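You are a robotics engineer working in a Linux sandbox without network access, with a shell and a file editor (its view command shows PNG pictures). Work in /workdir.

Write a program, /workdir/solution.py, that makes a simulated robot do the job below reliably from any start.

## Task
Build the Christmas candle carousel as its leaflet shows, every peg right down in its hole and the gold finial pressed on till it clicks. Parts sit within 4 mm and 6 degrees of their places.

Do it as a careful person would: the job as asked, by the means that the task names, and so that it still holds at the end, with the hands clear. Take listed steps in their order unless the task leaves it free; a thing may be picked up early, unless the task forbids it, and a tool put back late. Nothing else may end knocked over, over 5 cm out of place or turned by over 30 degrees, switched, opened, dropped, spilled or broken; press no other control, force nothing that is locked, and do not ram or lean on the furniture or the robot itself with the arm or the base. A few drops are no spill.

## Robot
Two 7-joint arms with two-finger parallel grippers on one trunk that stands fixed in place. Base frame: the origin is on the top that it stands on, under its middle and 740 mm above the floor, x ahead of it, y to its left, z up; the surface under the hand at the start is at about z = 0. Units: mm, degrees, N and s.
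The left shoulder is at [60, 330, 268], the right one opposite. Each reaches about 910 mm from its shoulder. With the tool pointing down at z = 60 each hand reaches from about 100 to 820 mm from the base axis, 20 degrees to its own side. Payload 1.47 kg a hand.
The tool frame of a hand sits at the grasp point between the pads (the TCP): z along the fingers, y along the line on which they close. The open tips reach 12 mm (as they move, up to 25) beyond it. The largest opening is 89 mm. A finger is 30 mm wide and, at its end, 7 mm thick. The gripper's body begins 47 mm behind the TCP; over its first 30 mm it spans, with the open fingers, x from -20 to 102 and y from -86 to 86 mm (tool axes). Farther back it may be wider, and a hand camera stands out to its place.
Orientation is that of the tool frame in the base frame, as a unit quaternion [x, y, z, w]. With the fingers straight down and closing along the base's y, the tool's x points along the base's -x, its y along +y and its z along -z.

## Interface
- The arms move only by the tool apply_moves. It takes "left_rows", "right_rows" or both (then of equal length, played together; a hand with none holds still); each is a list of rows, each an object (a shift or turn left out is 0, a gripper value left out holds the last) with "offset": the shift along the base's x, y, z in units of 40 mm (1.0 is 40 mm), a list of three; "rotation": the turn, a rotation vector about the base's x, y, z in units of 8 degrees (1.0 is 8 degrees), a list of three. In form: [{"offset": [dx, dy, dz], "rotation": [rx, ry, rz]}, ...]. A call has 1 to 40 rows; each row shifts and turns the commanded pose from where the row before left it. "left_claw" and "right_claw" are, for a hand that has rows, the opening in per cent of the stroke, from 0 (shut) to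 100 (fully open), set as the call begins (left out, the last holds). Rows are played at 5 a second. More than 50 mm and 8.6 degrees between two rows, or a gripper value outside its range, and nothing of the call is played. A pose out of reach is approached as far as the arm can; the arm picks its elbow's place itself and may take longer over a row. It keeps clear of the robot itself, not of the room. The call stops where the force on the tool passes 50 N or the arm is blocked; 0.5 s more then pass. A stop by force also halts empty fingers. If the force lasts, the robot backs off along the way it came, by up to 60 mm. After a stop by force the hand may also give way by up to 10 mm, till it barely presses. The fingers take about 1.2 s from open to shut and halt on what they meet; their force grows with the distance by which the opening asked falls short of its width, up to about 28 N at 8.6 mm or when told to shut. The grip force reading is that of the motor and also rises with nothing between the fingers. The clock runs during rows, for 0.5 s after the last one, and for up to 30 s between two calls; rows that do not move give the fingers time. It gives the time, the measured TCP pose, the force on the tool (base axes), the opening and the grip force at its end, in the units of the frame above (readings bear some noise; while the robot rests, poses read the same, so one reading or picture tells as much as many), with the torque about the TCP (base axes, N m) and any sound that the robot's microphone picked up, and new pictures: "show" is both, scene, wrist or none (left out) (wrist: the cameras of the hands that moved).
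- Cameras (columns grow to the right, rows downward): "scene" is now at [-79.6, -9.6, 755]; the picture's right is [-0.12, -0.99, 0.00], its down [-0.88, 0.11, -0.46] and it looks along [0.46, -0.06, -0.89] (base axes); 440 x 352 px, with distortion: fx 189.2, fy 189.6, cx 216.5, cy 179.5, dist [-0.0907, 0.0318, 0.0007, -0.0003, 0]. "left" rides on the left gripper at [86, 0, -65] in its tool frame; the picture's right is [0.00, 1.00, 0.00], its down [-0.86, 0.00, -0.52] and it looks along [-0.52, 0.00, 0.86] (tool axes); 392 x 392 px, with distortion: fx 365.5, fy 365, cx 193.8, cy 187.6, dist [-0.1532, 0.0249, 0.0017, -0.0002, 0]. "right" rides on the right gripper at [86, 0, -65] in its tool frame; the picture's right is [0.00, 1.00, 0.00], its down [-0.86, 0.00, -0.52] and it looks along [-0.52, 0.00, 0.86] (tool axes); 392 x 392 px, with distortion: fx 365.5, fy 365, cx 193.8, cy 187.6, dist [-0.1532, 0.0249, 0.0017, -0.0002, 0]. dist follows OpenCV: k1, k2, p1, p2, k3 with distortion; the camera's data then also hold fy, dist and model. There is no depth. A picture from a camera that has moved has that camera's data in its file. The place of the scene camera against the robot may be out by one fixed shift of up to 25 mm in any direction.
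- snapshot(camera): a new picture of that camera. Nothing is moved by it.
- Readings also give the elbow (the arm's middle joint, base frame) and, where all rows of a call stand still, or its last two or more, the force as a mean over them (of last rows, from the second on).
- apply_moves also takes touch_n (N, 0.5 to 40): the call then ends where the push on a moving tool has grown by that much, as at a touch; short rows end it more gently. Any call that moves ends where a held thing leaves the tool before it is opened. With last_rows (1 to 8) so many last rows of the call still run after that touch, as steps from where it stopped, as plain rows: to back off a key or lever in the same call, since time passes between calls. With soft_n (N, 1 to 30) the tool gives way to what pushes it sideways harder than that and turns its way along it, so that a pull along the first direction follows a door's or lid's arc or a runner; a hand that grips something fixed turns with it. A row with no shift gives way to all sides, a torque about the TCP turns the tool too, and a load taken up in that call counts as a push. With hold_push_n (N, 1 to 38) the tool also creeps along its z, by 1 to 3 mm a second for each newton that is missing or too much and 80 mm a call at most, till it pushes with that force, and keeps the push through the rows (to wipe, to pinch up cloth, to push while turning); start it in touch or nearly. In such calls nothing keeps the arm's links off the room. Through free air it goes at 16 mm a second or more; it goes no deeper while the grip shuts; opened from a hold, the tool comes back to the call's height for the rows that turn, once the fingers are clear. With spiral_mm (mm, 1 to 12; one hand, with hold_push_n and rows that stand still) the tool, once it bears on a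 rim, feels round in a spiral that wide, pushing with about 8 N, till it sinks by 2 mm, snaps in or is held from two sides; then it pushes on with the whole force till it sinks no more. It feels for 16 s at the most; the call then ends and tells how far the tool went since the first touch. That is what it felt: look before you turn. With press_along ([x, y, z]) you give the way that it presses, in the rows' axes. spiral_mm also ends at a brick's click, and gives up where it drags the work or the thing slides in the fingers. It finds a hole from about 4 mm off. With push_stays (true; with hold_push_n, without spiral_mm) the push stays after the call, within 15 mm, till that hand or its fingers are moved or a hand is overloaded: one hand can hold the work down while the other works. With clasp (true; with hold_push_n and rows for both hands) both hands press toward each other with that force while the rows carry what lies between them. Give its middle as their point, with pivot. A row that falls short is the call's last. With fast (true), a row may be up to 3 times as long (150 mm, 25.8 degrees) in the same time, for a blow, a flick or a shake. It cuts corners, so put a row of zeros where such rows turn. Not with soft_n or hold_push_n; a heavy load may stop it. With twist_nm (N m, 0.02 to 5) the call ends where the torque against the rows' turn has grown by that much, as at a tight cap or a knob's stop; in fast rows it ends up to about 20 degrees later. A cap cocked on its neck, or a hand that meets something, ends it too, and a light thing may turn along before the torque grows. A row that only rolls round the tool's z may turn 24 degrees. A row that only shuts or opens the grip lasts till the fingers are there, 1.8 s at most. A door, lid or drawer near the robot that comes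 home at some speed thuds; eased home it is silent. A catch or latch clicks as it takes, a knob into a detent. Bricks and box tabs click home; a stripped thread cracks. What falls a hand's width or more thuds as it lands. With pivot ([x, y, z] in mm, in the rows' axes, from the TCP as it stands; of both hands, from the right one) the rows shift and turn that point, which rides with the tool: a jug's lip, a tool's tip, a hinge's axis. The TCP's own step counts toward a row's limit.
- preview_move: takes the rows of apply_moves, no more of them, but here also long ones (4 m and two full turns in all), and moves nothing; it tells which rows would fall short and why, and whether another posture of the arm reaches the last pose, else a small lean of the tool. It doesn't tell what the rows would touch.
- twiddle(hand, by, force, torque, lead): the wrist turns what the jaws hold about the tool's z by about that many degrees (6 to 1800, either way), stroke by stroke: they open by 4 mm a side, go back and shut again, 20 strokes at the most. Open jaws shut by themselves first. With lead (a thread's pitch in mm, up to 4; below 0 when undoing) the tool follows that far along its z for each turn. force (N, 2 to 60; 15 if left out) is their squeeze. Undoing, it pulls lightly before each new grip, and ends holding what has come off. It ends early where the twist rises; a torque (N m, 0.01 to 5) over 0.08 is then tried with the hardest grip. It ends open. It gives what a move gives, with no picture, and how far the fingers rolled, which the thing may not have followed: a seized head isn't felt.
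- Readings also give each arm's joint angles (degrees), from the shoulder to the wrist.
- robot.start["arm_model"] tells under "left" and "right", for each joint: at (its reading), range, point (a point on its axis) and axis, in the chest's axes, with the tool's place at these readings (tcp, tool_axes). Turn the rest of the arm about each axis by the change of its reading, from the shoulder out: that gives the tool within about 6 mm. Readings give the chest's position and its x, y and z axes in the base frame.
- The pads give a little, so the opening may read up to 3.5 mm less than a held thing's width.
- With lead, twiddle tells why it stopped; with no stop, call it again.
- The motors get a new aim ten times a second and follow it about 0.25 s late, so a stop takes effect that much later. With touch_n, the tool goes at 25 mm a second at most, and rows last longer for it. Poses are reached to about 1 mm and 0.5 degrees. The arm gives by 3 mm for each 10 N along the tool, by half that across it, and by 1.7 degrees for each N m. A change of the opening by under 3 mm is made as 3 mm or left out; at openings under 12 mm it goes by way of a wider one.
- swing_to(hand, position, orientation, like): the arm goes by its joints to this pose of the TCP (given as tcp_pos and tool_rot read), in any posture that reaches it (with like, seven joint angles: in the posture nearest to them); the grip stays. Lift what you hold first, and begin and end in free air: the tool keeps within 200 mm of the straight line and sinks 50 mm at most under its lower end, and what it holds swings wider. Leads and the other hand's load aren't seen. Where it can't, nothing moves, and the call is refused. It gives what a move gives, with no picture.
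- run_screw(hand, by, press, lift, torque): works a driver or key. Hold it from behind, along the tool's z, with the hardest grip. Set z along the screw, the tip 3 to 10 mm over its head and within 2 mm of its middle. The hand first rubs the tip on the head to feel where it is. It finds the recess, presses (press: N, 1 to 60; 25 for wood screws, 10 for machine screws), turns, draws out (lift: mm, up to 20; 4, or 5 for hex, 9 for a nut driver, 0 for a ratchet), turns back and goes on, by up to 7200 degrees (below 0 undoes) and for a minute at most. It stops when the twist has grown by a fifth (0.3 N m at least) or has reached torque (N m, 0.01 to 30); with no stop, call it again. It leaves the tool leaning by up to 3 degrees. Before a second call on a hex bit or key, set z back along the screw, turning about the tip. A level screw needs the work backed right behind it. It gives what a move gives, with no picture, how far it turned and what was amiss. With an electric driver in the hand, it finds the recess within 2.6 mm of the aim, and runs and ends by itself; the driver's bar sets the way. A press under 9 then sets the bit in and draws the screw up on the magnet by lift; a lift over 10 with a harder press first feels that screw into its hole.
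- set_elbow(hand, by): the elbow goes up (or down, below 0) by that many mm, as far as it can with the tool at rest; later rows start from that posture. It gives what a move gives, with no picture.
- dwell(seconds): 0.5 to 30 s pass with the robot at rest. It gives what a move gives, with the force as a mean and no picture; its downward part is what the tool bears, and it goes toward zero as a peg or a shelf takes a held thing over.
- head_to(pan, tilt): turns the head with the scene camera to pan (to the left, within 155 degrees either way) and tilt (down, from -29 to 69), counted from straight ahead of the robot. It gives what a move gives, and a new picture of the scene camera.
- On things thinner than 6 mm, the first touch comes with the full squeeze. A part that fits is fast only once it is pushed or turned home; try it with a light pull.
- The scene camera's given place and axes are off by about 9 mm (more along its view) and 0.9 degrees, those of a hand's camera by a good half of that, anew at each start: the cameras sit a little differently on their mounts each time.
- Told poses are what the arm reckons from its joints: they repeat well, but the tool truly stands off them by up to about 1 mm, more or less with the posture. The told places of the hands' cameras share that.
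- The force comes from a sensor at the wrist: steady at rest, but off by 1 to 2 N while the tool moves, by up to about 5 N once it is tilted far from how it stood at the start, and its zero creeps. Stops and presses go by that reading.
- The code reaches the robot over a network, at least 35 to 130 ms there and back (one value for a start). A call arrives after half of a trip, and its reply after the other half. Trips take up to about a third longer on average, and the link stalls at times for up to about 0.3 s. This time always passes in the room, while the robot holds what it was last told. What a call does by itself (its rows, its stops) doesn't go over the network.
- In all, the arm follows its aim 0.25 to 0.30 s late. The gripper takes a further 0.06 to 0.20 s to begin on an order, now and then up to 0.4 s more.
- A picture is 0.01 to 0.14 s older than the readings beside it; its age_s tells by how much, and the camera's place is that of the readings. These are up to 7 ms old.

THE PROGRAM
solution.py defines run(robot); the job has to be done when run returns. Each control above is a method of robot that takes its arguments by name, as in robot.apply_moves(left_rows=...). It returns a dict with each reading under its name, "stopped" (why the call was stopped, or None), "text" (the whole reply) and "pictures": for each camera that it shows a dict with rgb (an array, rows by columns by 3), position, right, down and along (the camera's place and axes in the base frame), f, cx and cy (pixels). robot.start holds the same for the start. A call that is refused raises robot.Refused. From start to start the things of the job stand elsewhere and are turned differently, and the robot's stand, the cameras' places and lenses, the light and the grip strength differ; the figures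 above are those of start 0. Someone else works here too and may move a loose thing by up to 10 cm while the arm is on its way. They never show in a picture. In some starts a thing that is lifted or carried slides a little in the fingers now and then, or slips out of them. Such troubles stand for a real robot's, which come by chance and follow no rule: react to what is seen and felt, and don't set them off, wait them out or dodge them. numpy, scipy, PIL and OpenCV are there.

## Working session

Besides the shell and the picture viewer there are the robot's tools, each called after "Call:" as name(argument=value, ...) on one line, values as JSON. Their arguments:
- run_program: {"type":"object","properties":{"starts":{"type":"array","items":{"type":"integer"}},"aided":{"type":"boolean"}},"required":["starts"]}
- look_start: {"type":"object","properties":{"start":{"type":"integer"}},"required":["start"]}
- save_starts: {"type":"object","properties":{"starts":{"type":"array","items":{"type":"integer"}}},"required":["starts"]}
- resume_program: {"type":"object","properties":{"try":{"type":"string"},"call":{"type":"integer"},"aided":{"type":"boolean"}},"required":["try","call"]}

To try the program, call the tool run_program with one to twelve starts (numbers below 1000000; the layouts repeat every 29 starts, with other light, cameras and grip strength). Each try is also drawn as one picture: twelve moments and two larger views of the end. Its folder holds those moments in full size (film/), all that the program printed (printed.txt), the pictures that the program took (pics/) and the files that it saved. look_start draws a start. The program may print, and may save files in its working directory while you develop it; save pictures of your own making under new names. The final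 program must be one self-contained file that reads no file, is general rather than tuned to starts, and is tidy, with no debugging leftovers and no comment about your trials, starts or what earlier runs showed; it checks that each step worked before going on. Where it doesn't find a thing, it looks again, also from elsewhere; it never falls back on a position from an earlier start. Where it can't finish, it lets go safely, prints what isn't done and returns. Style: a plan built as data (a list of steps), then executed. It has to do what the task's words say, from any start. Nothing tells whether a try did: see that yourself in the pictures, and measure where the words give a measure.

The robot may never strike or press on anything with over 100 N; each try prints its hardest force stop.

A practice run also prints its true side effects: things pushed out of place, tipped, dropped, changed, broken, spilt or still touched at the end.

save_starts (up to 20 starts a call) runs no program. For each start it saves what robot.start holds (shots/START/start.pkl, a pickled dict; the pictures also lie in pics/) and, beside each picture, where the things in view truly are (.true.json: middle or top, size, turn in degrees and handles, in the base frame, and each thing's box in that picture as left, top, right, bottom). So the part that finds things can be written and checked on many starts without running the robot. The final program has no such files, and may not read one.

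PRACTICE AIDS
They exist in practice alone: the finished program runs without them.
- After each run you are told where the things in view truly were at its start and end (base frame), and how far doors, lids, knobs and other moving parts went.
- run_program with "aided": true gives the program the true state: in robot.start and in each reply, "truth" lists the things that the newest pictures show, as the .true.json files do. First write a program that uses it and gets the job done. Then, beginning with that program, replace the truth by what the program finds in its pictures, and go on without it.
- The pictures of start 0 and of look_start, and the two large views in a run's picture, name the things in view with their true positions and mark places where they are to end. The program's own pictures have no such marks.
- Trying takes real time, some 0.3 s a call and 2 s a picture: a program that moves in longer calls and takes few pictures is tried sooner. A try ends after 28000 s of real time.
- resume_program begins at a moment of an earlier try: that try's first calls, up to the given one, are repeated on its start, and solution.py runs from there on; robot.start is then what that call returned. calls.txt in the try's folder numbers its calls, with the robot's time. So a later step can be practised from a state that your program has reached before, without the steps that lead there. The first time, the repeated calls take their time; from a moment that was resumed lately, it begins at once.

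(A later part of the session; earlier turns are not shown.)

```bash
cd /workdir && cat src/80_builder.py
```

```text
# ---------------------------------------------------------------- building

PATIENCE = 16
PROUD = 1.4
# Roll and pitch in which a vane may be laid down, with a cost. From the cheap ones it comes to rest with its peg down.
VANE_LAYS = {(-28, 12): 0, (-15, 11): 0.3, (0, 8): 0.8, (20, 4): 2, (35, 1): 3, (-82, -6): 12, (-100, -6): 13, (150, 0): 16}
# Where the fingertips press on a part, their opening, and the most force. They straddle the finial's spike.
PRESSES = {FINIAL: ((0, 0, 36), 8, 41), VANE: ((11, 0, 13), 0, 5)}


class Builder:
    """Carries out the steps of a plan."""

    def __init__(self, robot, plan):
        self.plan, self.bench = plan, Bench()
        self.crew = Crew(robot, self.bench)
        self.troubles = (Trouble, robot.Refused)
        self.actions = {Clear: self.clear, Insert: self.add_part, Press: self.press_home, Turn: self.line_up}
        self.inspected, self.clicked, self.passed, self.goes = {}, set(), set(), Counter()
        self.surveys = self.pushes = 0
        self.at_carousel = self.finished = False

    def left_of(self, step):
        if isinstance(step, Insert):
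            return step.count - len(self.bench.built(step.shape))
        if isinstance(step, Press):
            return self.clicked.isdisjoint(self.bench.built(step.shape))
        return step not in self.passed

    def build(self):
        """Works till the carousel has been seen complete, or till many goes in a row have added nothing to it."""
        chore, fewest, idle = self.crew.rise, np.inf, 0
        while not self.finished and idle < PATIENCE:
            try:
                chore()
                chore, idle = self.proceed, idle + 1
            except self.troubles as trouble:
                print(trouble)
                chore, idle = self.recover, idle + (chore == self.recover)
            left = sum(self.left_of(step) for step in self.plan)
            if left < fewest:
                fewest, idle = left, 0
                for arm in self.crew.arms:
                    arm.tried.clear()

    def proceed(self):
        """Goes on with the first step that isn't done. Clearing and lining up don't hold up the rest for long."""
        steps = [step for step in self.plan
                 if self.left_of(step) and not (isinstance(step, (Clear, Turn)) and self.goes[step] >= 6)]
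        if not self.crew.surveyed:
            self.crew.first_survey()
        elif steps:
            self.advance(steps[0])
        else:
            self.finished = self.audit()

    def advance(self, step):
        """Does the next thing that the step needs, once nothing else is in a hand or lies loose on the carousel."""
        wanted = step.shape if isinstance(step, Insert) else None
        strays = [thing for thing in self.crew.held or self.bench.strays() if thing.shape is not wanted]
        self.goes[step] += 1
        if strays:
            self.put_aside(strays[0])
        else:
            self.actions[type(step)](step)

    def clear(self, step):
        base, = self.bench.of(BASE)
        room, parts = Thing(envelope(step.radius), base.pose), self.bench.of(*PARTS)
        spaces = [self.crew.space(arm, parts, [REST], [room]) for arm in self.crew.arms]
        for thing in self.bench.loose(*step.shapes):
            if norm(thing.centre - base.centre) < 300 and not any(can_take(space, thing, 50) for space in spaces):
                self.make_sure_of(thing)
                if self.relay(thing, turning_grasps) or self.relay(thing, makeshift_grasps):
                    return
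        self.passed.add(step)

    def add_part(self, step):
        """Takes a part and seats it, or lays it down so that it can be taken better."""
        things = self.crew.held or self.parts(step.shape)
        if self.crew.held and self.pushes >= 2 and self.relay(things[0], turning_grasps):
            return
        for (to_seat, to_turn), thing in product([(firm_grasps, turning_grasps), (makeshift_grasps,) * 2], things):
            self.make_sure_of(thing)
            if self.fit_in(thing, step, to_seat) or self.turn_over(thing) or self.relay(thing, to_turn):
                return
        if not self.crew.held:
            self.relocate(thing)
        self.put_aside(*self.crew.held or self.bench.neighbours(thing))

    def recover(self):
        """Brings the hands into free air, looks for what has been dropped, and checks what may have been jolted."""
        dropped = [arm.lost for arm in self.crew.arms if arm.lost]
        for thing in dropped:
            self.bench.write_off(thing)
        for arm in sorted(self.crew.arms, key=lambda one: bool(one.held)):
            arm.lost = None
            with suppress(*self.troubles):
                self.crew.withdraw(arm)
        for thing in dropped:
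            self.relocate(thing)
        if self.at_carousel:
            self.at_carousel = False
            self.audit()

    def leave(self):
        """Lays down what is still in a hand, and takes the arms to their rests."""
        for _ in range(3):
            with suppress(*self.troubles):
                for arm in self.crew.arms:
                    self.crew.withdraw(arm)
                for thing in self.crew.held:
                    self.put_aside(thing)
                return self.crew.park(*self.crew.arms)

    # ------------------------------------------------------------ choosing

    def parts(self, shape):
        """The loose parts of a shape. First come those that lie on something, then those that stand in a holder."""
        if not self.bench.loose(shape):
            self.look_again()
        if not self.bench.loose(shape):
            self.bench.dropped.setdefault(shape, np.zeros(3))
            raise Trouble(f"no {shape.name} is to be seen")
        return sorted(self.bench.loose(shape),
                      key=lambda one: -one.merit - (0.3 if one.home else 0.6 if one.cloud[:, 2].min() > 10 else 0))

    def make_sure_of(self, thing):
        """Has a close look at a part that lies or is in doubt, before a grasp is chosen for it."""
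        doubtful = thing.merit < SURE or not thing.home and thing.pose[2, 2] < 0.99
        if doubtful and thing not in self.inspected and thing not in self.crew.held:
            there, self.inspected[thing] = self.crew.inspect(thing)
            if not there:
                self.relocate(thing)
                raise Trouble(f"the {thing.shape.name} wasn't where it had been")

    def choose(self, thing, goals, above, grasps):
        """The best transfer of the thing to one of the goals, by the hand that holds it or else by either; or None."""
        holders, best = [arm for arm in self.crew.arms if arm.held], None
        choice = [Grasp(inv(arm.grip), arm.opening, 0) for arm in holders] or grasps(thing)
        shorts = (0, 2.5, 5) if thing.shape in (TREE, TOADSTOOL) or holders else (0,)
        for arm in (holders or self.crew.arms) if choice and goals else ():
            space = self.crew.space(arm, [thing], [REST])
            best = best_transfer(space, thing, choice, goals, above, shorts, best.cost if best else np.inf) or best
        return best

    def free_spots(self, thing):
        """The three places on the mat with the most room for a thing. Tall things need a wider berth."""
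        points = np.vstack([other.cloud for other in self.bench.obstacles + self.bench.reserved if other is not thing])
        spots = np.array([spot for spot in product(range(120, 520, 20), range(-520, 600, 20))
                          if -400 < spot[1] - self.bench.middle < 470], float)
        room = np.minimum(cKDTree(points[:, :2]).query(spots)[0], thing.shape.radius + 60)
        room += np.minimum(cKDTree(points[points[:, 2] > 70, :2]).query(spots)[0], 200) / 4
        room -= norm(spots - thing.centre[:2], axis=1) / 50
        for _ in range(3):
            yield spots[room.argmax()]
            room[norm(spots - spots[room.argmax()], axis=1) < 100] = -np.inf

    def free_places(self, thing, anyhow=False):
        """Poses on the mat in which the thing may be laid down, each after a cost for how well it can be taken again."""
        shape, goals = thing.shape, []
        spaces = [self.crew.space(arm, [thing], [REST], self.bench.reserved) for arm in self.crew.arms]
        lays = [(3 * k, rest, rest) for k, rest in enumerate(rests(shape))]
        if shape is VANE:
            lays = [(cost, turn("y", pitch) @ turn("x", roll), rests(VANE)[0]) for (roll, pitch), cost in VANE_LAYS.items()]
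        if anyhow:
            lays.append((25, pose(axes=thing.pose[:3, :3]), rests(shape)[-1]))
        for (rank, spot), yaw, (cost, attitude, rest) in product(enumerate(self.free_spots(thing)), range(0, 360, 30), lays):
            place, laid = shift(*spot) @ turn("z", yaw), shape.standing(attitude)
            resting = Thing(shape, place @ rest)
            if spaces[0].gap(resting.cloud) > 15:
                cost += rank + min(10, *(unhandiness(space, resting) for space in spaces))
                goals.append((cost, place @ shift(*-moved(laid, shape.centre)[:2]) @ laid))
        return goals

    # ------------------------------------------------------------ looking again

    def look_again(self):
        self.surveys += 1
        self.crew.survey((40, -40, 0)[self.surveys % 3])

    def relocate(self, thing):
        """Looks for a thing that isn't where it was, first round that place and then everywhere."""
        self.bench.write_off(thing)
        self.bench.review(self.crew.look_round(thing.centre), self.crew.held, SURE)
        if self.bench.missing(thing.shape):
            self.look_again()

    def find_anew(self, thing):
        """Looks how a thing has come to rest."""
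        _, views = self.crew.inspect(thing)
        self.bench.forget(thing)
        before = self.bench.of(thing.shape)
        self.bench.search(thing.shape, views, SURE)
        self.inspected.update({new: views for new in self.bench.of(thing.shape) if new not in before})
        if self.bench.of(thing.shape) == before:
            self.relocate(thing)

    def audit(self):
        """Looks the carousel over, and looks for the parts that have fallen out of it. Tells whether none has."""
        base, = self.bench.of(BASE)
        views = self.crew.look_at_carousel()
        if not self.bench.register(self.bench.built(BASE, *ROTORS), views):
            self.bench.follow_base(base, self.crew.look_round(base.centre))
        fallen = self.bench.fallen(views)
        for part in fallen:
            self.bench.write_off(part)
        for part in fallen:
            if self.bench.missing(part.shape):
                self.relocate(part)
        for crown in self.bench.built(CROWN):
            if len(self.bench.built(PILLAR)) < 3 and not self.bench.riders(crown):
                crown.home = None
        return not fallen

    # ------------------------------------------------------------ taking and laying down

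    def take(self, transfer, lift):
        arm = transfer.arm
        if not arm.held:
            self.get_hold(transfer, lift)
            self.note_held(arm, transfer.thing, transfer.grasp)
            in_a_hole = transfer.thing.shape in RODS and transfer.thing.pose[2, 2] > 0.7
            arm.glide(shift(*20 * (transfer.thing.pose[:3, 2] if in_a_hole else UP)) @ arm.tool, 4)
            arm.glide(shift(z=lift - 20) @ arm.tool, 15)

    def note_held(self, arm, thing, grasp):
        thing.home, arm.held, arm.grip, self.pushes = None, thing, inv(grasp.frame), 0

    def get_hold(self, transfer, lift):
        arm, thing, grasp = transfer.arm, transfer.thing, transfer.grasp
        tool = thing.pose @ grasp.frame
        arm.tried.append(tool)
        self.crew.park(arm.other)
        self.crew.open(arm, min(STROKE, grasp.width + 2 * transfer.take_clearance))
        self.crew.go(arm, [tool @ shift(z=-BACK_OFF), tool, shift(z=lift) @ tool])
        self.last_look(arm, thing)
        self.shut_on(arm, thing, grasp)

    def shut_on(self, arm, thing, grasp):
        """Feels its way to the grasp from just before it, and checks that the fingers shut on the thing."""
        tool, opening = thing.pose @ grasp.frame, arm.opening
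        arm.glide(tool @ shift(z=-BACK_OFF + 10), 10)
        touched = arm.glide(tool @ shift(z=-12), 5, touch_n=4) or arm.glide(tool, 3, touch_n=3)
        reached = apart(arm.tool, tool)[0] < (2.5 if touched else 5)
        if touched:
            arm.glide(arm.tool @ shift(z=-1.6))
        if reached:
            arm.set_opening(0)
        if not reached or not -6 < arm.opening - grasp.width < 3:
            arm.set_opening(opening)
            arm.glide(tool @ shift(z=-BACK_OFF), 8)
            thing.merit = LIKELY
            raise Trouble(f"the fingers didn't {'shut on' if reached else 'get round'} the {thing.shape.name}")

    def turn_over(self, thing):
        """Takes a vane by its peg and passes it to the other hand. Tells whether there was a way to."""
        if thing.shape is not VANE:
            return False
        if not self.crew.held:
            transfer = self.choose(thing, [(0, shift(z=20 + HOVER) @ thing.pose)], 20 + HOVER, peg_grasps)
            if transfer:
                self.take(transfer, 20 + HOVER)
                self.turn_over(thing)
            return bool(transfer)
        hands = Handover(self.crew)
        grasp = hands.meet()
        if grasp:
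            self.shut_on(hands.taker, thing, grasp)
            hands.giver.let_go(6)
            self.note_held(hands.taker, thing, grasp)
            hands.giver.glide(hands.giver.tool @ shift(z=-BACK_OFF), 6)
        return bool(grasp)

    def last_look(self, arm, thing):
        """Measures a thing with the hand that is about to take it."""
        planned, view, earlier = thing.pose, arm.look(), self.inspected.pop(thing, [])
        if self.bench.in_sight(thing, [view]):
            if not self.crew.confirm(thing, [view]):
                self.relocate(thing)
                raise Trouble(f"the {thing.shape.name} wasn't where it had been")
            if max(apart(planned, thing.pose)) > 9:
                thing.merit = LIKELY
                raise Trouble(f"the {thing.shape.name} has shifted")
            if earlier:
                self.bench.align([thing], earlier)
                self.crew.confirm(thing, [view] + earlier)

    def lay_down(self, transfer):
        arm, thing = transfer.arm, transfer.thing
        tool = transfer.goal @ inv(arm.grip)
        self.crew.go(arm, [shift(z=20 + HOVER) @ tool, tool, tool @ shift(z=-BACK_OFF)])
        if not arm.glide(shift(z=12) @ tool, 5, touch_n=4):
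            arm.glide(shift(z=transfer.short) @ tool, 2, touch_n=1.5)
        arm.let_go(transfer.leave_clearance)
        arm.glide(arm.tool @ shift(z=-BACK_OFF), 6)
        self.find_anew(thing)

    def relay(self, thing, grasps, anyhow=False):
        """Moves the thing to a free place on the mat. Tells whether there was a way to."""
        transfer = self.choose(thing, self.free_places(thing, anyhow), 20 + HOVER, grasps)
        if transfer:
            self.take(transfer, 20 + HOVER)
            self.lay_down(transfer)
        return bool(transfer)

    def put_aside(self, *things):
        """Gets one of the things out of the way, the first that can be taken."""
        for grasps, thing in product((turning_grasps, makeshift_grasps), things):
            self.make_sure_of(thing)
            if self.relay(thing, grasps, anyhow=True):
                return
        self.look_again()
        raise Trouble("no hand has room for the next move")

    # ------------------------------------------------------------ work on the carousel

    def fit_in(self, thing, step, grasps):
        """Takes the thing to a free seat, and sets it in if it hasn't slid on the way. Tells whether there was a way."""
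        parent, = self.bench.built(step.parent)
        seats = [(0, parent.pose @ seat @ turn("z", spin))
                 for seat in self.bench.free_seats(step) for spin in range(0, 360, step.shape.period or 15)]
        transfer = self.choose(thing, seats, step.entry + HOVER, grasps)
        if transfer:
            self.take(transfer, step.entry + HOVER)
            seating = Seating(self.crew, transfer, step)
            if seating.approach():
                self.seat(seating)
        return bool(transfer)

    def seat(self, seating):
        """Sets a part in and checks it. A vane doesn't sink by its weight, so one that stands proud is pressed down."""
        part, clicks = seating.part, seating.arm.clicks
        self.at_carousel, self.pushes = True, self.pushes + 1
        seating.insert()
        felt = seating.height
        if seating.arm.clicks > clicks:
            self.clicked.add(part)
        seating.release()
        right = seating.looks_right()
        if part.shape is VANE and max(felt, off_its_hole(part)[2, 3]) > PROUD:
            self.press_on(part)
            right = seating.looks_right()
        if not right:
            raise Trouble(f"the carousel looks wrong after setting the {part.shape.name}")
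        self.at_carousel = False

    def line_up(self, step):
        """Takes hold of a part that sits in the one to be turned, and leads it round."""
        rotor, = self.bench.built(step.shape)
        if max(apart(rotor.pose, self.bench.lined_up(rotor))) < step.within:
            return self.passed.add(step)
        transfers = [self.choose(handle, [(0, handle.pose)], 10, firm_grasps) for handle in self.bench.built(*step.handles)]
        if not any(transfers):
            raise Trouble(f"no hand can get at the {rotor.shape.name}")
        transfer = min(filter(None, transfers), key=lambda one: one.cost)
        arm, self.at_carousel = transfer.arm, True
        self.get_hold(transfer, 10)
        try:
            for _ in range(3):
                seen = self.bench.register([rotor], [arm.look()])
                distance, angle = apart(rotor.pose, self.bench.lined_up(rotor))
                if not seen or distance > 5 or max(distance, angle) < 0.6 * step.within:
                    break
                arm.glide(self.bench.lined_up(rotor) @ inv(rotor.pose) @ arm.tool, 1.5, touch_n=3)
        finally:
            arm.let_go(transfer.take_clearance)
        arm.glide(arm.tool @ shift(z=-BACK_OFF), 6)
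        self.at_carousel = not self.bench.register([rotor], [arm.look()])
        if self.at_carousel:
            raise Trouble(f"the {rotor.shape.name} isn't as it was")
        if abs(self.bench.twist(rotor)) < step.within:
            self.passed.add(step)

    def press_home(self, step):
        part, = self.bench.built(step.shape)
        self.at_carousel = True
        if not self.press_on(part):
            raise Trouble(f"the {part.shape.name} didn't click")
        self.at_carousel = False

    def presser(self, part):
        """The arm and the tool pose that are handiest for pressing on a part."""
        (spot, opening, _), ways = PRESSES[part.shape], []
        for arm in self.crew.arms:
            space = self.crew.space(arm, [part], [REST])
            for spin in range(0, 360, 30):
                tool = part.pose @ shift(*spot) @ turn("z", spin) @ DOWN @ shift(z=-fingertip(opening))
                gap = space.box_gaps(tool, gripper_boxes(opening, opening), 5).min()
                if gap > 2:
                    ways.append((awkwardness(arm, tool, opening) + apart(arm.tool, tool)[1] / 180 - gap / 2, space, tool))
        for _, space, tool in sorted(ways, key=lambda way: way[0]):
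            if space.postures([shift(z=BACK_OFF) @ tool, tool]):
                return space.arm, tool
        raise Trouble(f"no hand can get over the {part.shape.name}")

    def press_on(self, part):
        """Presses a part that sits on its seat down from above. Tells whether it has clicked."""
        (spot, opening, force), (arm, tool) = PRESSES[part.shape], self.presser(part)
        arm.tried.append(tool)
        self.crew.open(arm, opening)
        self.crew.go(arm, [shift(z=BACK_OFF) @ tool, tool])
        planned = part.pose
        self.bench.refit(part, [arm.look()], (1.5, 1.5, 0.3, 0.3, 0.3, 0.01))
        tool = shift(*moved(part.pose, spot) - moved(planned, spot)) @ tool
        arm.glide(shift(z=18) @ tool, 8)
        arm.settle(shift(z=15) @ tool, 0.6)
        arm.glide(shift(z=-4) @ tool, 2, touch_n=3)
        if apart(arm.tool, tool)[0] < LET_GO_BELOW[part.shape] and arm.press(force):
            self.clicked.add(part)
        arm.glide(shift(z=BACK_OFF) @ tool, 6)
        return part in self.clicked


def run(robot):
    builder = Builder(robot, PLAN)
    builder.build()
    builder.leave()
    undone = [str(step) for step in PLAN if builder.left_of(step)] + ["the last check"] * (not builder.finished)
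    print("not done: " + ", ".join(undone) if undone else "the carousel is built")
```

```bash
cd /workdir && cat src/75_crew.py src/77_handover.py src/78_seating.py
```

```text
# ---------------------------------------------------------------- both arms: getting about and looking

class Crew:
    """Both arms. One works at a time; the other rests aside or lends its camera."""

    def __init__(self, robot, bench):
        readings = dict(robot.start)
        self.bench = bench
        self.arms = left, right = [Arm(robot, readings, hand) for hand in HANDS]
        left.other, right.other = right, left
        self.surveyed = False

    @property
    def held(self):
        return [arm.held for arm in self.arms if arm.held]

    def space(self, arm, without=(), other_postures=None, besides=()):
        things = [thing for thing in (*self.bench.obstacles, *besides) if thing not in (arm.held, *without)]
        postures = [arm.other.joints] if other_postures is None else other_postures
        return Space(arm, things, np.array(postures), floor=75.0 if self.surveyed else 205.0)

    def rise(self):
        """Leaves the start for the rest postures, above anything that may stand on the mat."""
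        for arm in self.arms:
            arm.glide(shift(min(arm.tool[0, 3], 380), arm.tool[1, 3], 420) @ DOWN)
        self.park(*sorted(self.arms, key=lambda arm: -abs(arm.tool[1, 3])))

    def park(self, *arms):
        """Takes the arms to their rest postures. Where one is hemmed in, either of them makes room."""
        for arm, _ in product(arms, range(6)):
            if not arm.resting:
                for find, one in product((Space.way_to_rest, Space.detour_to_rest, Space.way_aside), (arm, arm.other)):
                    way = None if one.resting else find(self.space(one))
                    if way:
                        one.travel(way)
                        break
        if not all(arm.resting for arm in arms):
            raise Trouble("an arm found no way back to its rest")

    def withdraw(self, arm):
        """Draws a hand out from among the things: upwards with a load, else back along its fingers."""
        for _ in range(6):
            if self.space(arm).carries(arm.joints[None], 6):
                break
            arm.glide(shift(z=30) @ arm.tool if arm.held else arm.tool @ shift(z=-30), 5, touch_n=8)

    def go(self, arm, stops):
        """Takes the arm to the first stop, fit to go on through the others."""
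        if not arm.other.held:
            self.park(arm.other)
        way = self.space(arm).way(stops)
        if way is None:
            self.park(arm)
            way = self.space(arm).way(stops)
        arm.travel(way or [])
        if way is None or not arm.reaches(*stops[1:]):
            arm.tried.append(stops[1])
            raise Trouble(f"the {arm.hand} arm found no free way")

    def view_from(self, arm, tools, other_postures=None):
        """A list with the view from the first of the tool poses that the arm can get to, if any."""
        space = self.space(arm, other_postures=other_postures)
        for tool in tools:
            way = space.way([tool]) if space.gap(moved(tool, gripper(round(arm.opening)).cloud)) > 22 else None
            if way:
                arm.travel(way)
                return [arm.look()]
        return []

    def overview(self, arm, x, y):
        """A list with a view of the mat round this place."""
        self.park(arm.other)
        self.open(arm)
        heading = SIDE[arm.hand] * np.interp(SIDE[arm.hand] * y, (330, 570), (0, 40 if x < 300 else 10))
        pitch = np.interp(x, (190, 420, 600), (8 if abs(heading) > 20 else -5, 15, 25))
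        options = product((0, -50, 50), (0, -10, 10, 20), (0, 20, -20, 40, -40))
        return self.view_from(arm, [camera_pose((x, y, 0), 530 + farther, heading + aside, pitch + flatter) @ inv(CAMERA)
                                    for farther, flatter, aside in options])

    def open(self, arm, opening=STROKE):
        """Sets the opening of an empty hand, where there is room for it."""
        if not arm.held:
            if opening > arm.opening + 1.5 and self.space(arm).gap(moved(arm.tool, gripper(round(opening)).cloud)) < 12:
                self.park(arm)
            arm.set_opening(opening)

    def close_view(self, arm, thing, earlier, guides=(), other_postures=None, distances=(230, 290)):
        """A list with the view that adds the most to what earlier cameras tell about the thing and the guides."""
        hinge = pose((thing.centre + thing.pose[:3, 3]) / 2 if guides else thing.centre)
        space = self.space(arm, other_postures=other_postures)
        subjects = [(one, [other for other in self.bench.things + self.bench.fixtures if other is not one])
                    for one in (thing, *guides)]
        known = [[Trace(camera, one, others, hinge) for camera in earlier] for one, others in subjects]
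        hand, ranked = gripper(round(arm.opening)).cloud, []
        for heading, pitch in product(range(0, 360, 15), (45, 60, 75) if guides else (20, 45)):
            for distance in distances:
                tool = camera_pose(hinge[:3, 3], distance, heading, pitch) @ inv(CAMERA)
                points = moved(tool, hand)
                if points[:, 2].min() > 70 and space.gap(points) > 22 and space.postures([tool]):
                    added = [Trace(arm.camera_at(tool), one, others, hinge) for one, others in subjects]
                    cost = doubt(known[0] + added[:1]) + 0.02 * doubt(added[:1])
                    if guides:
                        cost += doubt(known[-1] + added[-1:]) + 0.02 * doubt(added[1:])
                    ranked.append((cost, tool))
                    break
        return self.view_from(arm, [tool for _, tool in sorted(ranked, key=lambda entry: entry[0])], other_postures)

    def calibrate(self, arm):
        """Finds how the hand's camera sits on its mount, from views of the base. Gives the widest of them."""
        views = []
        for y in (self.bench.middle, 200, -200):
            views = self.overview(arm, 380, y)
            self.bench.search(BASE, views)
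            if self.bench.of(BASE):
                break
        else:
            raise Trouble("the base isn't to be seen")
        base, = self.bench.of(BASE)
        above, side = shift(*base.pose[:2, 3], 260), SIDE[arm.hand]
        choices = [[above @ turn("z", (yaw + more) * side) @ DOWN for more in (0, -25, 25)] for yaw in (-20, 70, 160)]
        choices += [[camera_pose(base.centre, distance, heading * side, 31) @ inv(CAMERA) for distance in (420, 470)]
                    for heading in (60, -30, 30, -60, 90, 0)]
        for tools in choices:
            if len(views) < 5:
                views += self.view_from(arm, tools)
        for _ in range(2):
            sightings = {view: at for view in views if (at := sighting(base, view)) is not None}
            arm.mount[:], miss = mount_from(sightings) if len(sightings) > 2 else (np.eye(4), np.inf)
            if miss > 1 or not self.bench.refit(base, views, (7, 7, 0.1, 0.1, 0.1, 2)) or base.merit < SURE:
                arm.mount[:] = np.eye(4)
                self.bench.forget(base)
                raise Trouble("the views of the base don't agree")
        return views[:1]

    def sweep(self, arm, aside=0.0):
        """Views of the arm's half of the mat."""
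        side, middle = SIDE[arm.hand], self.bench.middle
        places = [(420, middle + 15 + 95 * side), (190, 130 * side), (420, middle + 25 + 355 * side), (190, 570 * side)]
        return [view for x, y in places if self.bench.on_mat((x, y - 120 * side))
                for view in self.overview(arm, x + aside, y + aside)]

    def first_survey(self):
        views = []
        for arm in self.arms:
            views += self.calibrate(arm)
            views += self.sweep(arm)
        self.bench.review(views)
        self.surveyed = True

    def survey(self, aside):
        views = [view for arm in self.arms for view in self.sweep(arm, aside)]
        self.bench.review(views, self.held)

    def look_round(self, place):
        """Views of a place from above and from two sides."""
        arm = self.nearer_arm(place)
        views = self.overview(arm, *place[:2])
        outward = bearing(place - arm.shoulder)
        for side in (-1, 1):
            options = product((400, 470), (32, 20), (80, 50, 110, 20))
            views += self.view_from(arm, [camera_pose((*place[:2], 20), distance, outward + side * aside, pitch) @ inv(CAMERA)
                                          for distance, pitch, aside in options])
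        return views

    def look_at_carousel(self):
        """Views of the carousel from three sides, as far as a free hand gets there."""
        base, = self.bench.of(BASE)
        arm, middle = self.nearer_arm(base.centre), np.mean([part.centre for part in (base, *self.bench.riders(base))], axis=0)
        self.park(arm.other)
        self.open(arm)
        views = []
        for aside in (-70, 0, 70):
            options = product((1, 0.7, 0.4), (50, 40, 30), (380, 330))
            views += self.view_from(arm, [
                camera_pose(middle, distance, bearing(middle - arm.shoulder) + share * aside, pitch) @ inv(CAMERA)
                for share, pitch, distance in options])
        return views

    def nearer_arm(self, point):
        return min(self.arms, key=lambda arm: (bool(arm.held), abs(norm((point - arm.shoulder)[:2]) - 350)))

    def inspect(self, thing):
        """Measures a loose thing from two sides. Tells whether it is still there."""
        arm = self.nearer_arm(thing.centre)
        self.park(arm.other)
        self.open(arm)
        views = self.close_view(arm, thing, [])
        views += self.close_view(arm, thing, views)
        if thing.shape is VANE and not thing.home:
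            self.bench.find_top_side(thing, views)
        if len(views) > 1 and not thing.home and not (self.confirm(thing, views) and thing.merit > GOOD):
            self.bench.find_attitude(thing, views)
        return self.confirm(thing, views), views

    def gauge(self, arm, views):
        """Finds how the part in the hand sits there. Tells whether the views show it."""
        part, hinge, guesses = arm.held, arm.tool @ shift(z=15), []
        others = [other for other in self.bench.things if other is not part]
        for tilt in (0, -12, 12, -25, 25, -40, 40, -60, 60):
            guess = Thing(part.shape, hinge @ turn("y", tilt) @ inv(hinge) @ part.pose)
            guess.pose = fitted(guess, views, (3, 0.8, 4, 2, 5, 2), others, hinge)
            guess.pose = slid_along(guess, views, others)
            guess.pose = fitted(guess, views, (1, 0.7, 1, 1, 2, 1), others, hinge)
            guess.merit = likeness(guess, views, others, 0.7) - abs(tilt) / 400
            guesses.append(guess)
            if guess.merit > GOOD:
                break
        best = max(guesses, key=lambda one: one.merit)
        if best.merit > LIKELY:
            part.pose, part.merit = nearest_twin(part.shape, best.pose, part.pose), best.merit
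            arm.grip = inv(arm.tool) @ part.pose
        return best.merit > LIKELY

    def confirm(self, thing, views):
        """Refits a thing and the holders beside it. Tells whether the views show it."""
        for holder in self.bench.of(STAND, RACK):
            if norm(holder.cloud - thing.centre, axis=1).min() < thing.shape.radius + 25:
                self.bench.refit(holder, views, (1, 1, 0.2, 0.1, 0.1, 0.3))
        return self.bench.refit(thing, views, (2, 2, 0.3, 1, 1, 2) if thing.home else looseness(thing, 3))


# ---------------------------------------------------------------- from hand to hand

class Handover:
    """Brings the hands together, so that a vane that one holds by its peg can be taken by its bar."""

    def __init__(self, crew):
        self.crew = crew
        self.giver, = [arm for arm in crew.arms if arm.held]
        self.taker, self.vane = self.giver.other, self.giver.held

    def free_grasps(self):
        """The firm grasps that the giver's fingers leave room for, the best first."""
        held_by, found = moved(inv(self.giver.grip), fingers(round(self.giver.opening)).cloud), []
        for grasp in firm_grasps(self.vane):
            gap = box_distance(gripper_boxes(grasp.width, grasp.width + 10), moved(inv(grasp.frame), held_by)).min()
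            if gap > 1.5:
                found.append(Grasp(grasp.frame, grasp.width, grasp.cost + max(0, 4 - gap)))
        return sorted(found, key=lambda grasp: grasp.cost)

    def offerings(self):
        """The giver's tool poses, the handiest first, that turn the vane's top towards the taker."""
        base, = self.crew.bench.of(BASE)
        side, found = SIDE[self.giver.hand], []
        for *place, heading, roll, end in product((340, 400), (-120, 0, 120), (330, 400), (0, 20), (35, 50, 65, 80), (0, 180)):
            tool = shift(*place) @ turn("z", -side * heading) @ turn("x", side * roll) @ turn("z", end) @ inv(self.giver.grip)
            cost = (angle_between(-tool[:3, 2], UP) ** 2 + roll ** 2) / 50 ** 2 + repetition(self.giver, tool)
            found.append((cost - min(150, norm(place[:2] - base.centre[:2])) / 300, tool))
        return [tool for _, tool in sorted(found, key=lambda entry: entry[0])]

    def grasp_for(self, posture, grasps):
        """The first of the grasps that the taker can make with the giver in this posture; or None."""
        space = self.crew.space(self.taker, [self.vane], [posture])
        for grasp in grasps:
            tool = self.giver.chain.tool_at(posture) @ self.giver.grip @ grasp.frame
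            if space.box_gaps(tool, gripper_boxes(grasp.width, grasp.width + 10))[4:].min() > 12:
                if any(space.strain(one[None]) < 3 for one in space.postures([tool @ shift(z=-BACK_OFF), tool])):
                    return grasp
        return None

    def hold_out(self):
        """Takes the giver to where the taker can get at the vane. Tells whether there was such a place."""
        space, grasps = self.crew.space(self.giver), self.free_grasps()
        for tool in self.offerings() if grasps else ():
            postures = [one for one in space.postures([tool, tool @ shift(z=-BACK_OFF)])
                        if space.strain(one[None]) < 3 and self.grasp_for(one, grasps)]
            way = space.swung_way(tool, postures)
            if way:
                self.giver.tried.append(tool)
                self.giver.travel(way)
                return True
        return False

    def meet(self):
        """Brings the taker before the vane and measures that. Gives the taker's grasp, or None if it has none."""
        self.crew.park(self.taker)
        if not self.hold_out():
            return None
        self.crew.gauge(self.giver, [self.giver.look()])
        grasp = self.grasp_for(self.giver.joints, self.free_grasps())
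        if grasp:
            tool, before = self.vane.pose @ grasp.frame, self.vane.pose
            self.crew.open(self.taker, grasp.width + 10)
            self.crew.go(self.taker, [tool @ shift(z=-BACK_OFF), tool])
            if not self.crew.gauge(self.giver, [self.giver.look(), self.taker.look()]) or max(apart(before, self.vane.pose)) > 9:
                raise Trouble("the vane doesn't sit in the hand as it did")
        return grasp


# ---------------------------------------------------------------- seating a part

HOVER = 35.0
# How far beside the measured place a part is tried, go by go.
SEARCH_RADII = (0, 0, 0, 0.8, 0, 0.8, 1.2, 1.5, 1.8, 2.0)
# These are pressed down afterwards, from such a height. A wedged vane that was drawn back would take the hub along.
LET_GO_BELOW = {FINIAL: 5.5, VANE: 10.0}


def off_its_hole(part):
    return inv(in_its_hole(part)) @ part.pose


def sits_right(part):
    """Whether the part is straight and right down in its hole; the finial may still wait for its press."""
    off = off_its_hole(part)
    return norm(off[:3, 3]) < (5.5 if part.shape is FINIAL else 3.5) and angle_between(off[:3, 2], UP) < 5.5


class Seating:
    """Sets the part in a hand into its seat, with the other hand's camera looking on."""

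    def __init__(self, crew, transfer, step):
        self.crew, self.bench, self.transfer, self.step = crew, crew.bench, transfer, step
        self.arm, self.part, self.lookers = transfer.arm, transfer.thing, [transfer.arm]
        self.parent, = self.bench.built(step.parent)
        self.guides = self.bench.built(*step.guides)
        self.hole = inv(self.parent.pose) @ transfer.goal

    @property
    def seat(self):
        return self.parent.pose @ self.hole

    @property
    def height(self):
        return (inv(self.seat) @ self.part.pose)[2, 3]

    @property
    def stops(self):
        return [self.tool_at(self.step.entry + HOVER), self.tool_at(0), self.tool_at(0) @ shift(z=-BACK_OFF)]

    def tool_at(self, height):
        return self.seat @ shift(z=height) @ inv(self.arm.grip)

    def look(self):
        return [arm.look() for arm in self.lookers]

    def approach(self):
        """Brings the part over its seat. Tells whether it still sits in the hand as was planned."""
        self.crew.open(self.arm.other)
        self.crew.go(self.arm, self.stops)
        self.measure(self.look())
        return max(apart(self.transfer.grasp.frame, inv(self.arm.grip))) < 7

    def insert(self):
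        """Measures and tries, till the part is down in its hole."""
        arm, entry = self.arm, self.step.entry
        self.crew.go(arm, self.stops)
        self.lower_to(entry + 12)
        views, caught = [], None
        for attempt, radius in enumerate(SEARCH_RADII):
            views = self.look() if attempt % 4 else self.post_onlooker(views[1:])
            before = self.tool_at(entry)
            there = self.measure(views)
            if caught is not None and not there:
                # The part has lifted its parent; both are set down again.
                arm.glide(caught, 2, touch_n=7)
                return
            if not there or self.bench.fallen(views):
                raise Trouble("the carousel isn't as it was")
            (distance, angle), caught = apart(before, self.tool_at(entry)), None
            if self.lower_to(entry + 5) and (angle < 4 and distance < 5 or attempt > 1):
                if self.push_in(shift(*polar(radius, 137.5 * attempt))):
                    return
                caught = arm.tool if self.height < entry - 3 else None
                arm.glide(shift(z=entry + 5 - self.height) @ arm.tool, 4)
        arm.tried.append(self.tool_at(0))
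        raise Trouble(f"the {self.part.shape.name} won't go in")

    def lower_to(self, height):
        """Takes the part to a height over its seat, or backs off from what it meets. Tells whether the way was free."""
        touched = self.arm.glide(self.tool_at(height), 4, touch_n=4)
        if touched:
            self.arm.glide(shift(z=8) @ self.arm.tool, 4)
        return not touched

    def post_onlooker(self, earlier):
        """Takes the other hand to where it sees what this one and the earlier views don't. Gives the views of both."""
        arm = self.arm
        path = self.crew.space(arm, other_postures=[REST]).followed(arm.joints, self.stops[1:])
        swept = [arm.joints] if path is None else [arm.joints, *path]
        views = [arm.look()]
        views += self.crew.close_view(arm.other, self.part, views + earlier, self.guides, swept, (230, 270, 320))
        self.lookers = [arm, arm.other][:len(views)]
        return views

    def measure(self, views):
        """Finds where the guides are, and how the part sits in the hand. Tells whether the views show the guides."""
        there = self.bench.register(self.guides, views)
        self.crew.gauge(self.arm, views)
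        return there

    def push_in(self, aside):
        """Lowers the part gently, shifted by so much. Tells whether it has gone deep enough to be let go."""
        arm, entry, short = self.arm, self.step.entry, self.transfer.short
        arm.settle(aside @ self.tool_at(entry + 2))
        arm.glide(aside @ self.tool_at(max(entry - 7, short)), 1, touch_n=2.5)
        if self.height > entry - 3:
            return False
        for force in (3, 7):
            if self.height > short + 1:
                arm.glide(aside @ self.tool_at(short or -force), 2, touch_n=force)
        return self.height < short + LET_GO_BELOW.get(self.part.shape, 2.5)

    def release(self):
        """Lets go and backs off."""
        arm, part = self.arm, self.part
        arm.let_go(self.transfer.leave_clearance)
        part.pose, part.home = nearest_twin(part.shape, self.seat, self.parent.pose), self.parent
        arm.glide(arm.tool @ shift(z=-BACK_OFF), 6)

    def looks_right(self):
        """Whether the part is seen in its seat, and the rest of the carousel as it was."""
        views = self.look()
        self.bench.register(self.guides, views)
        return self.bench.refit(self.part, views, ANY_PLAY) and sits_right(self.part) and not self.bench.fallen(views)
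```

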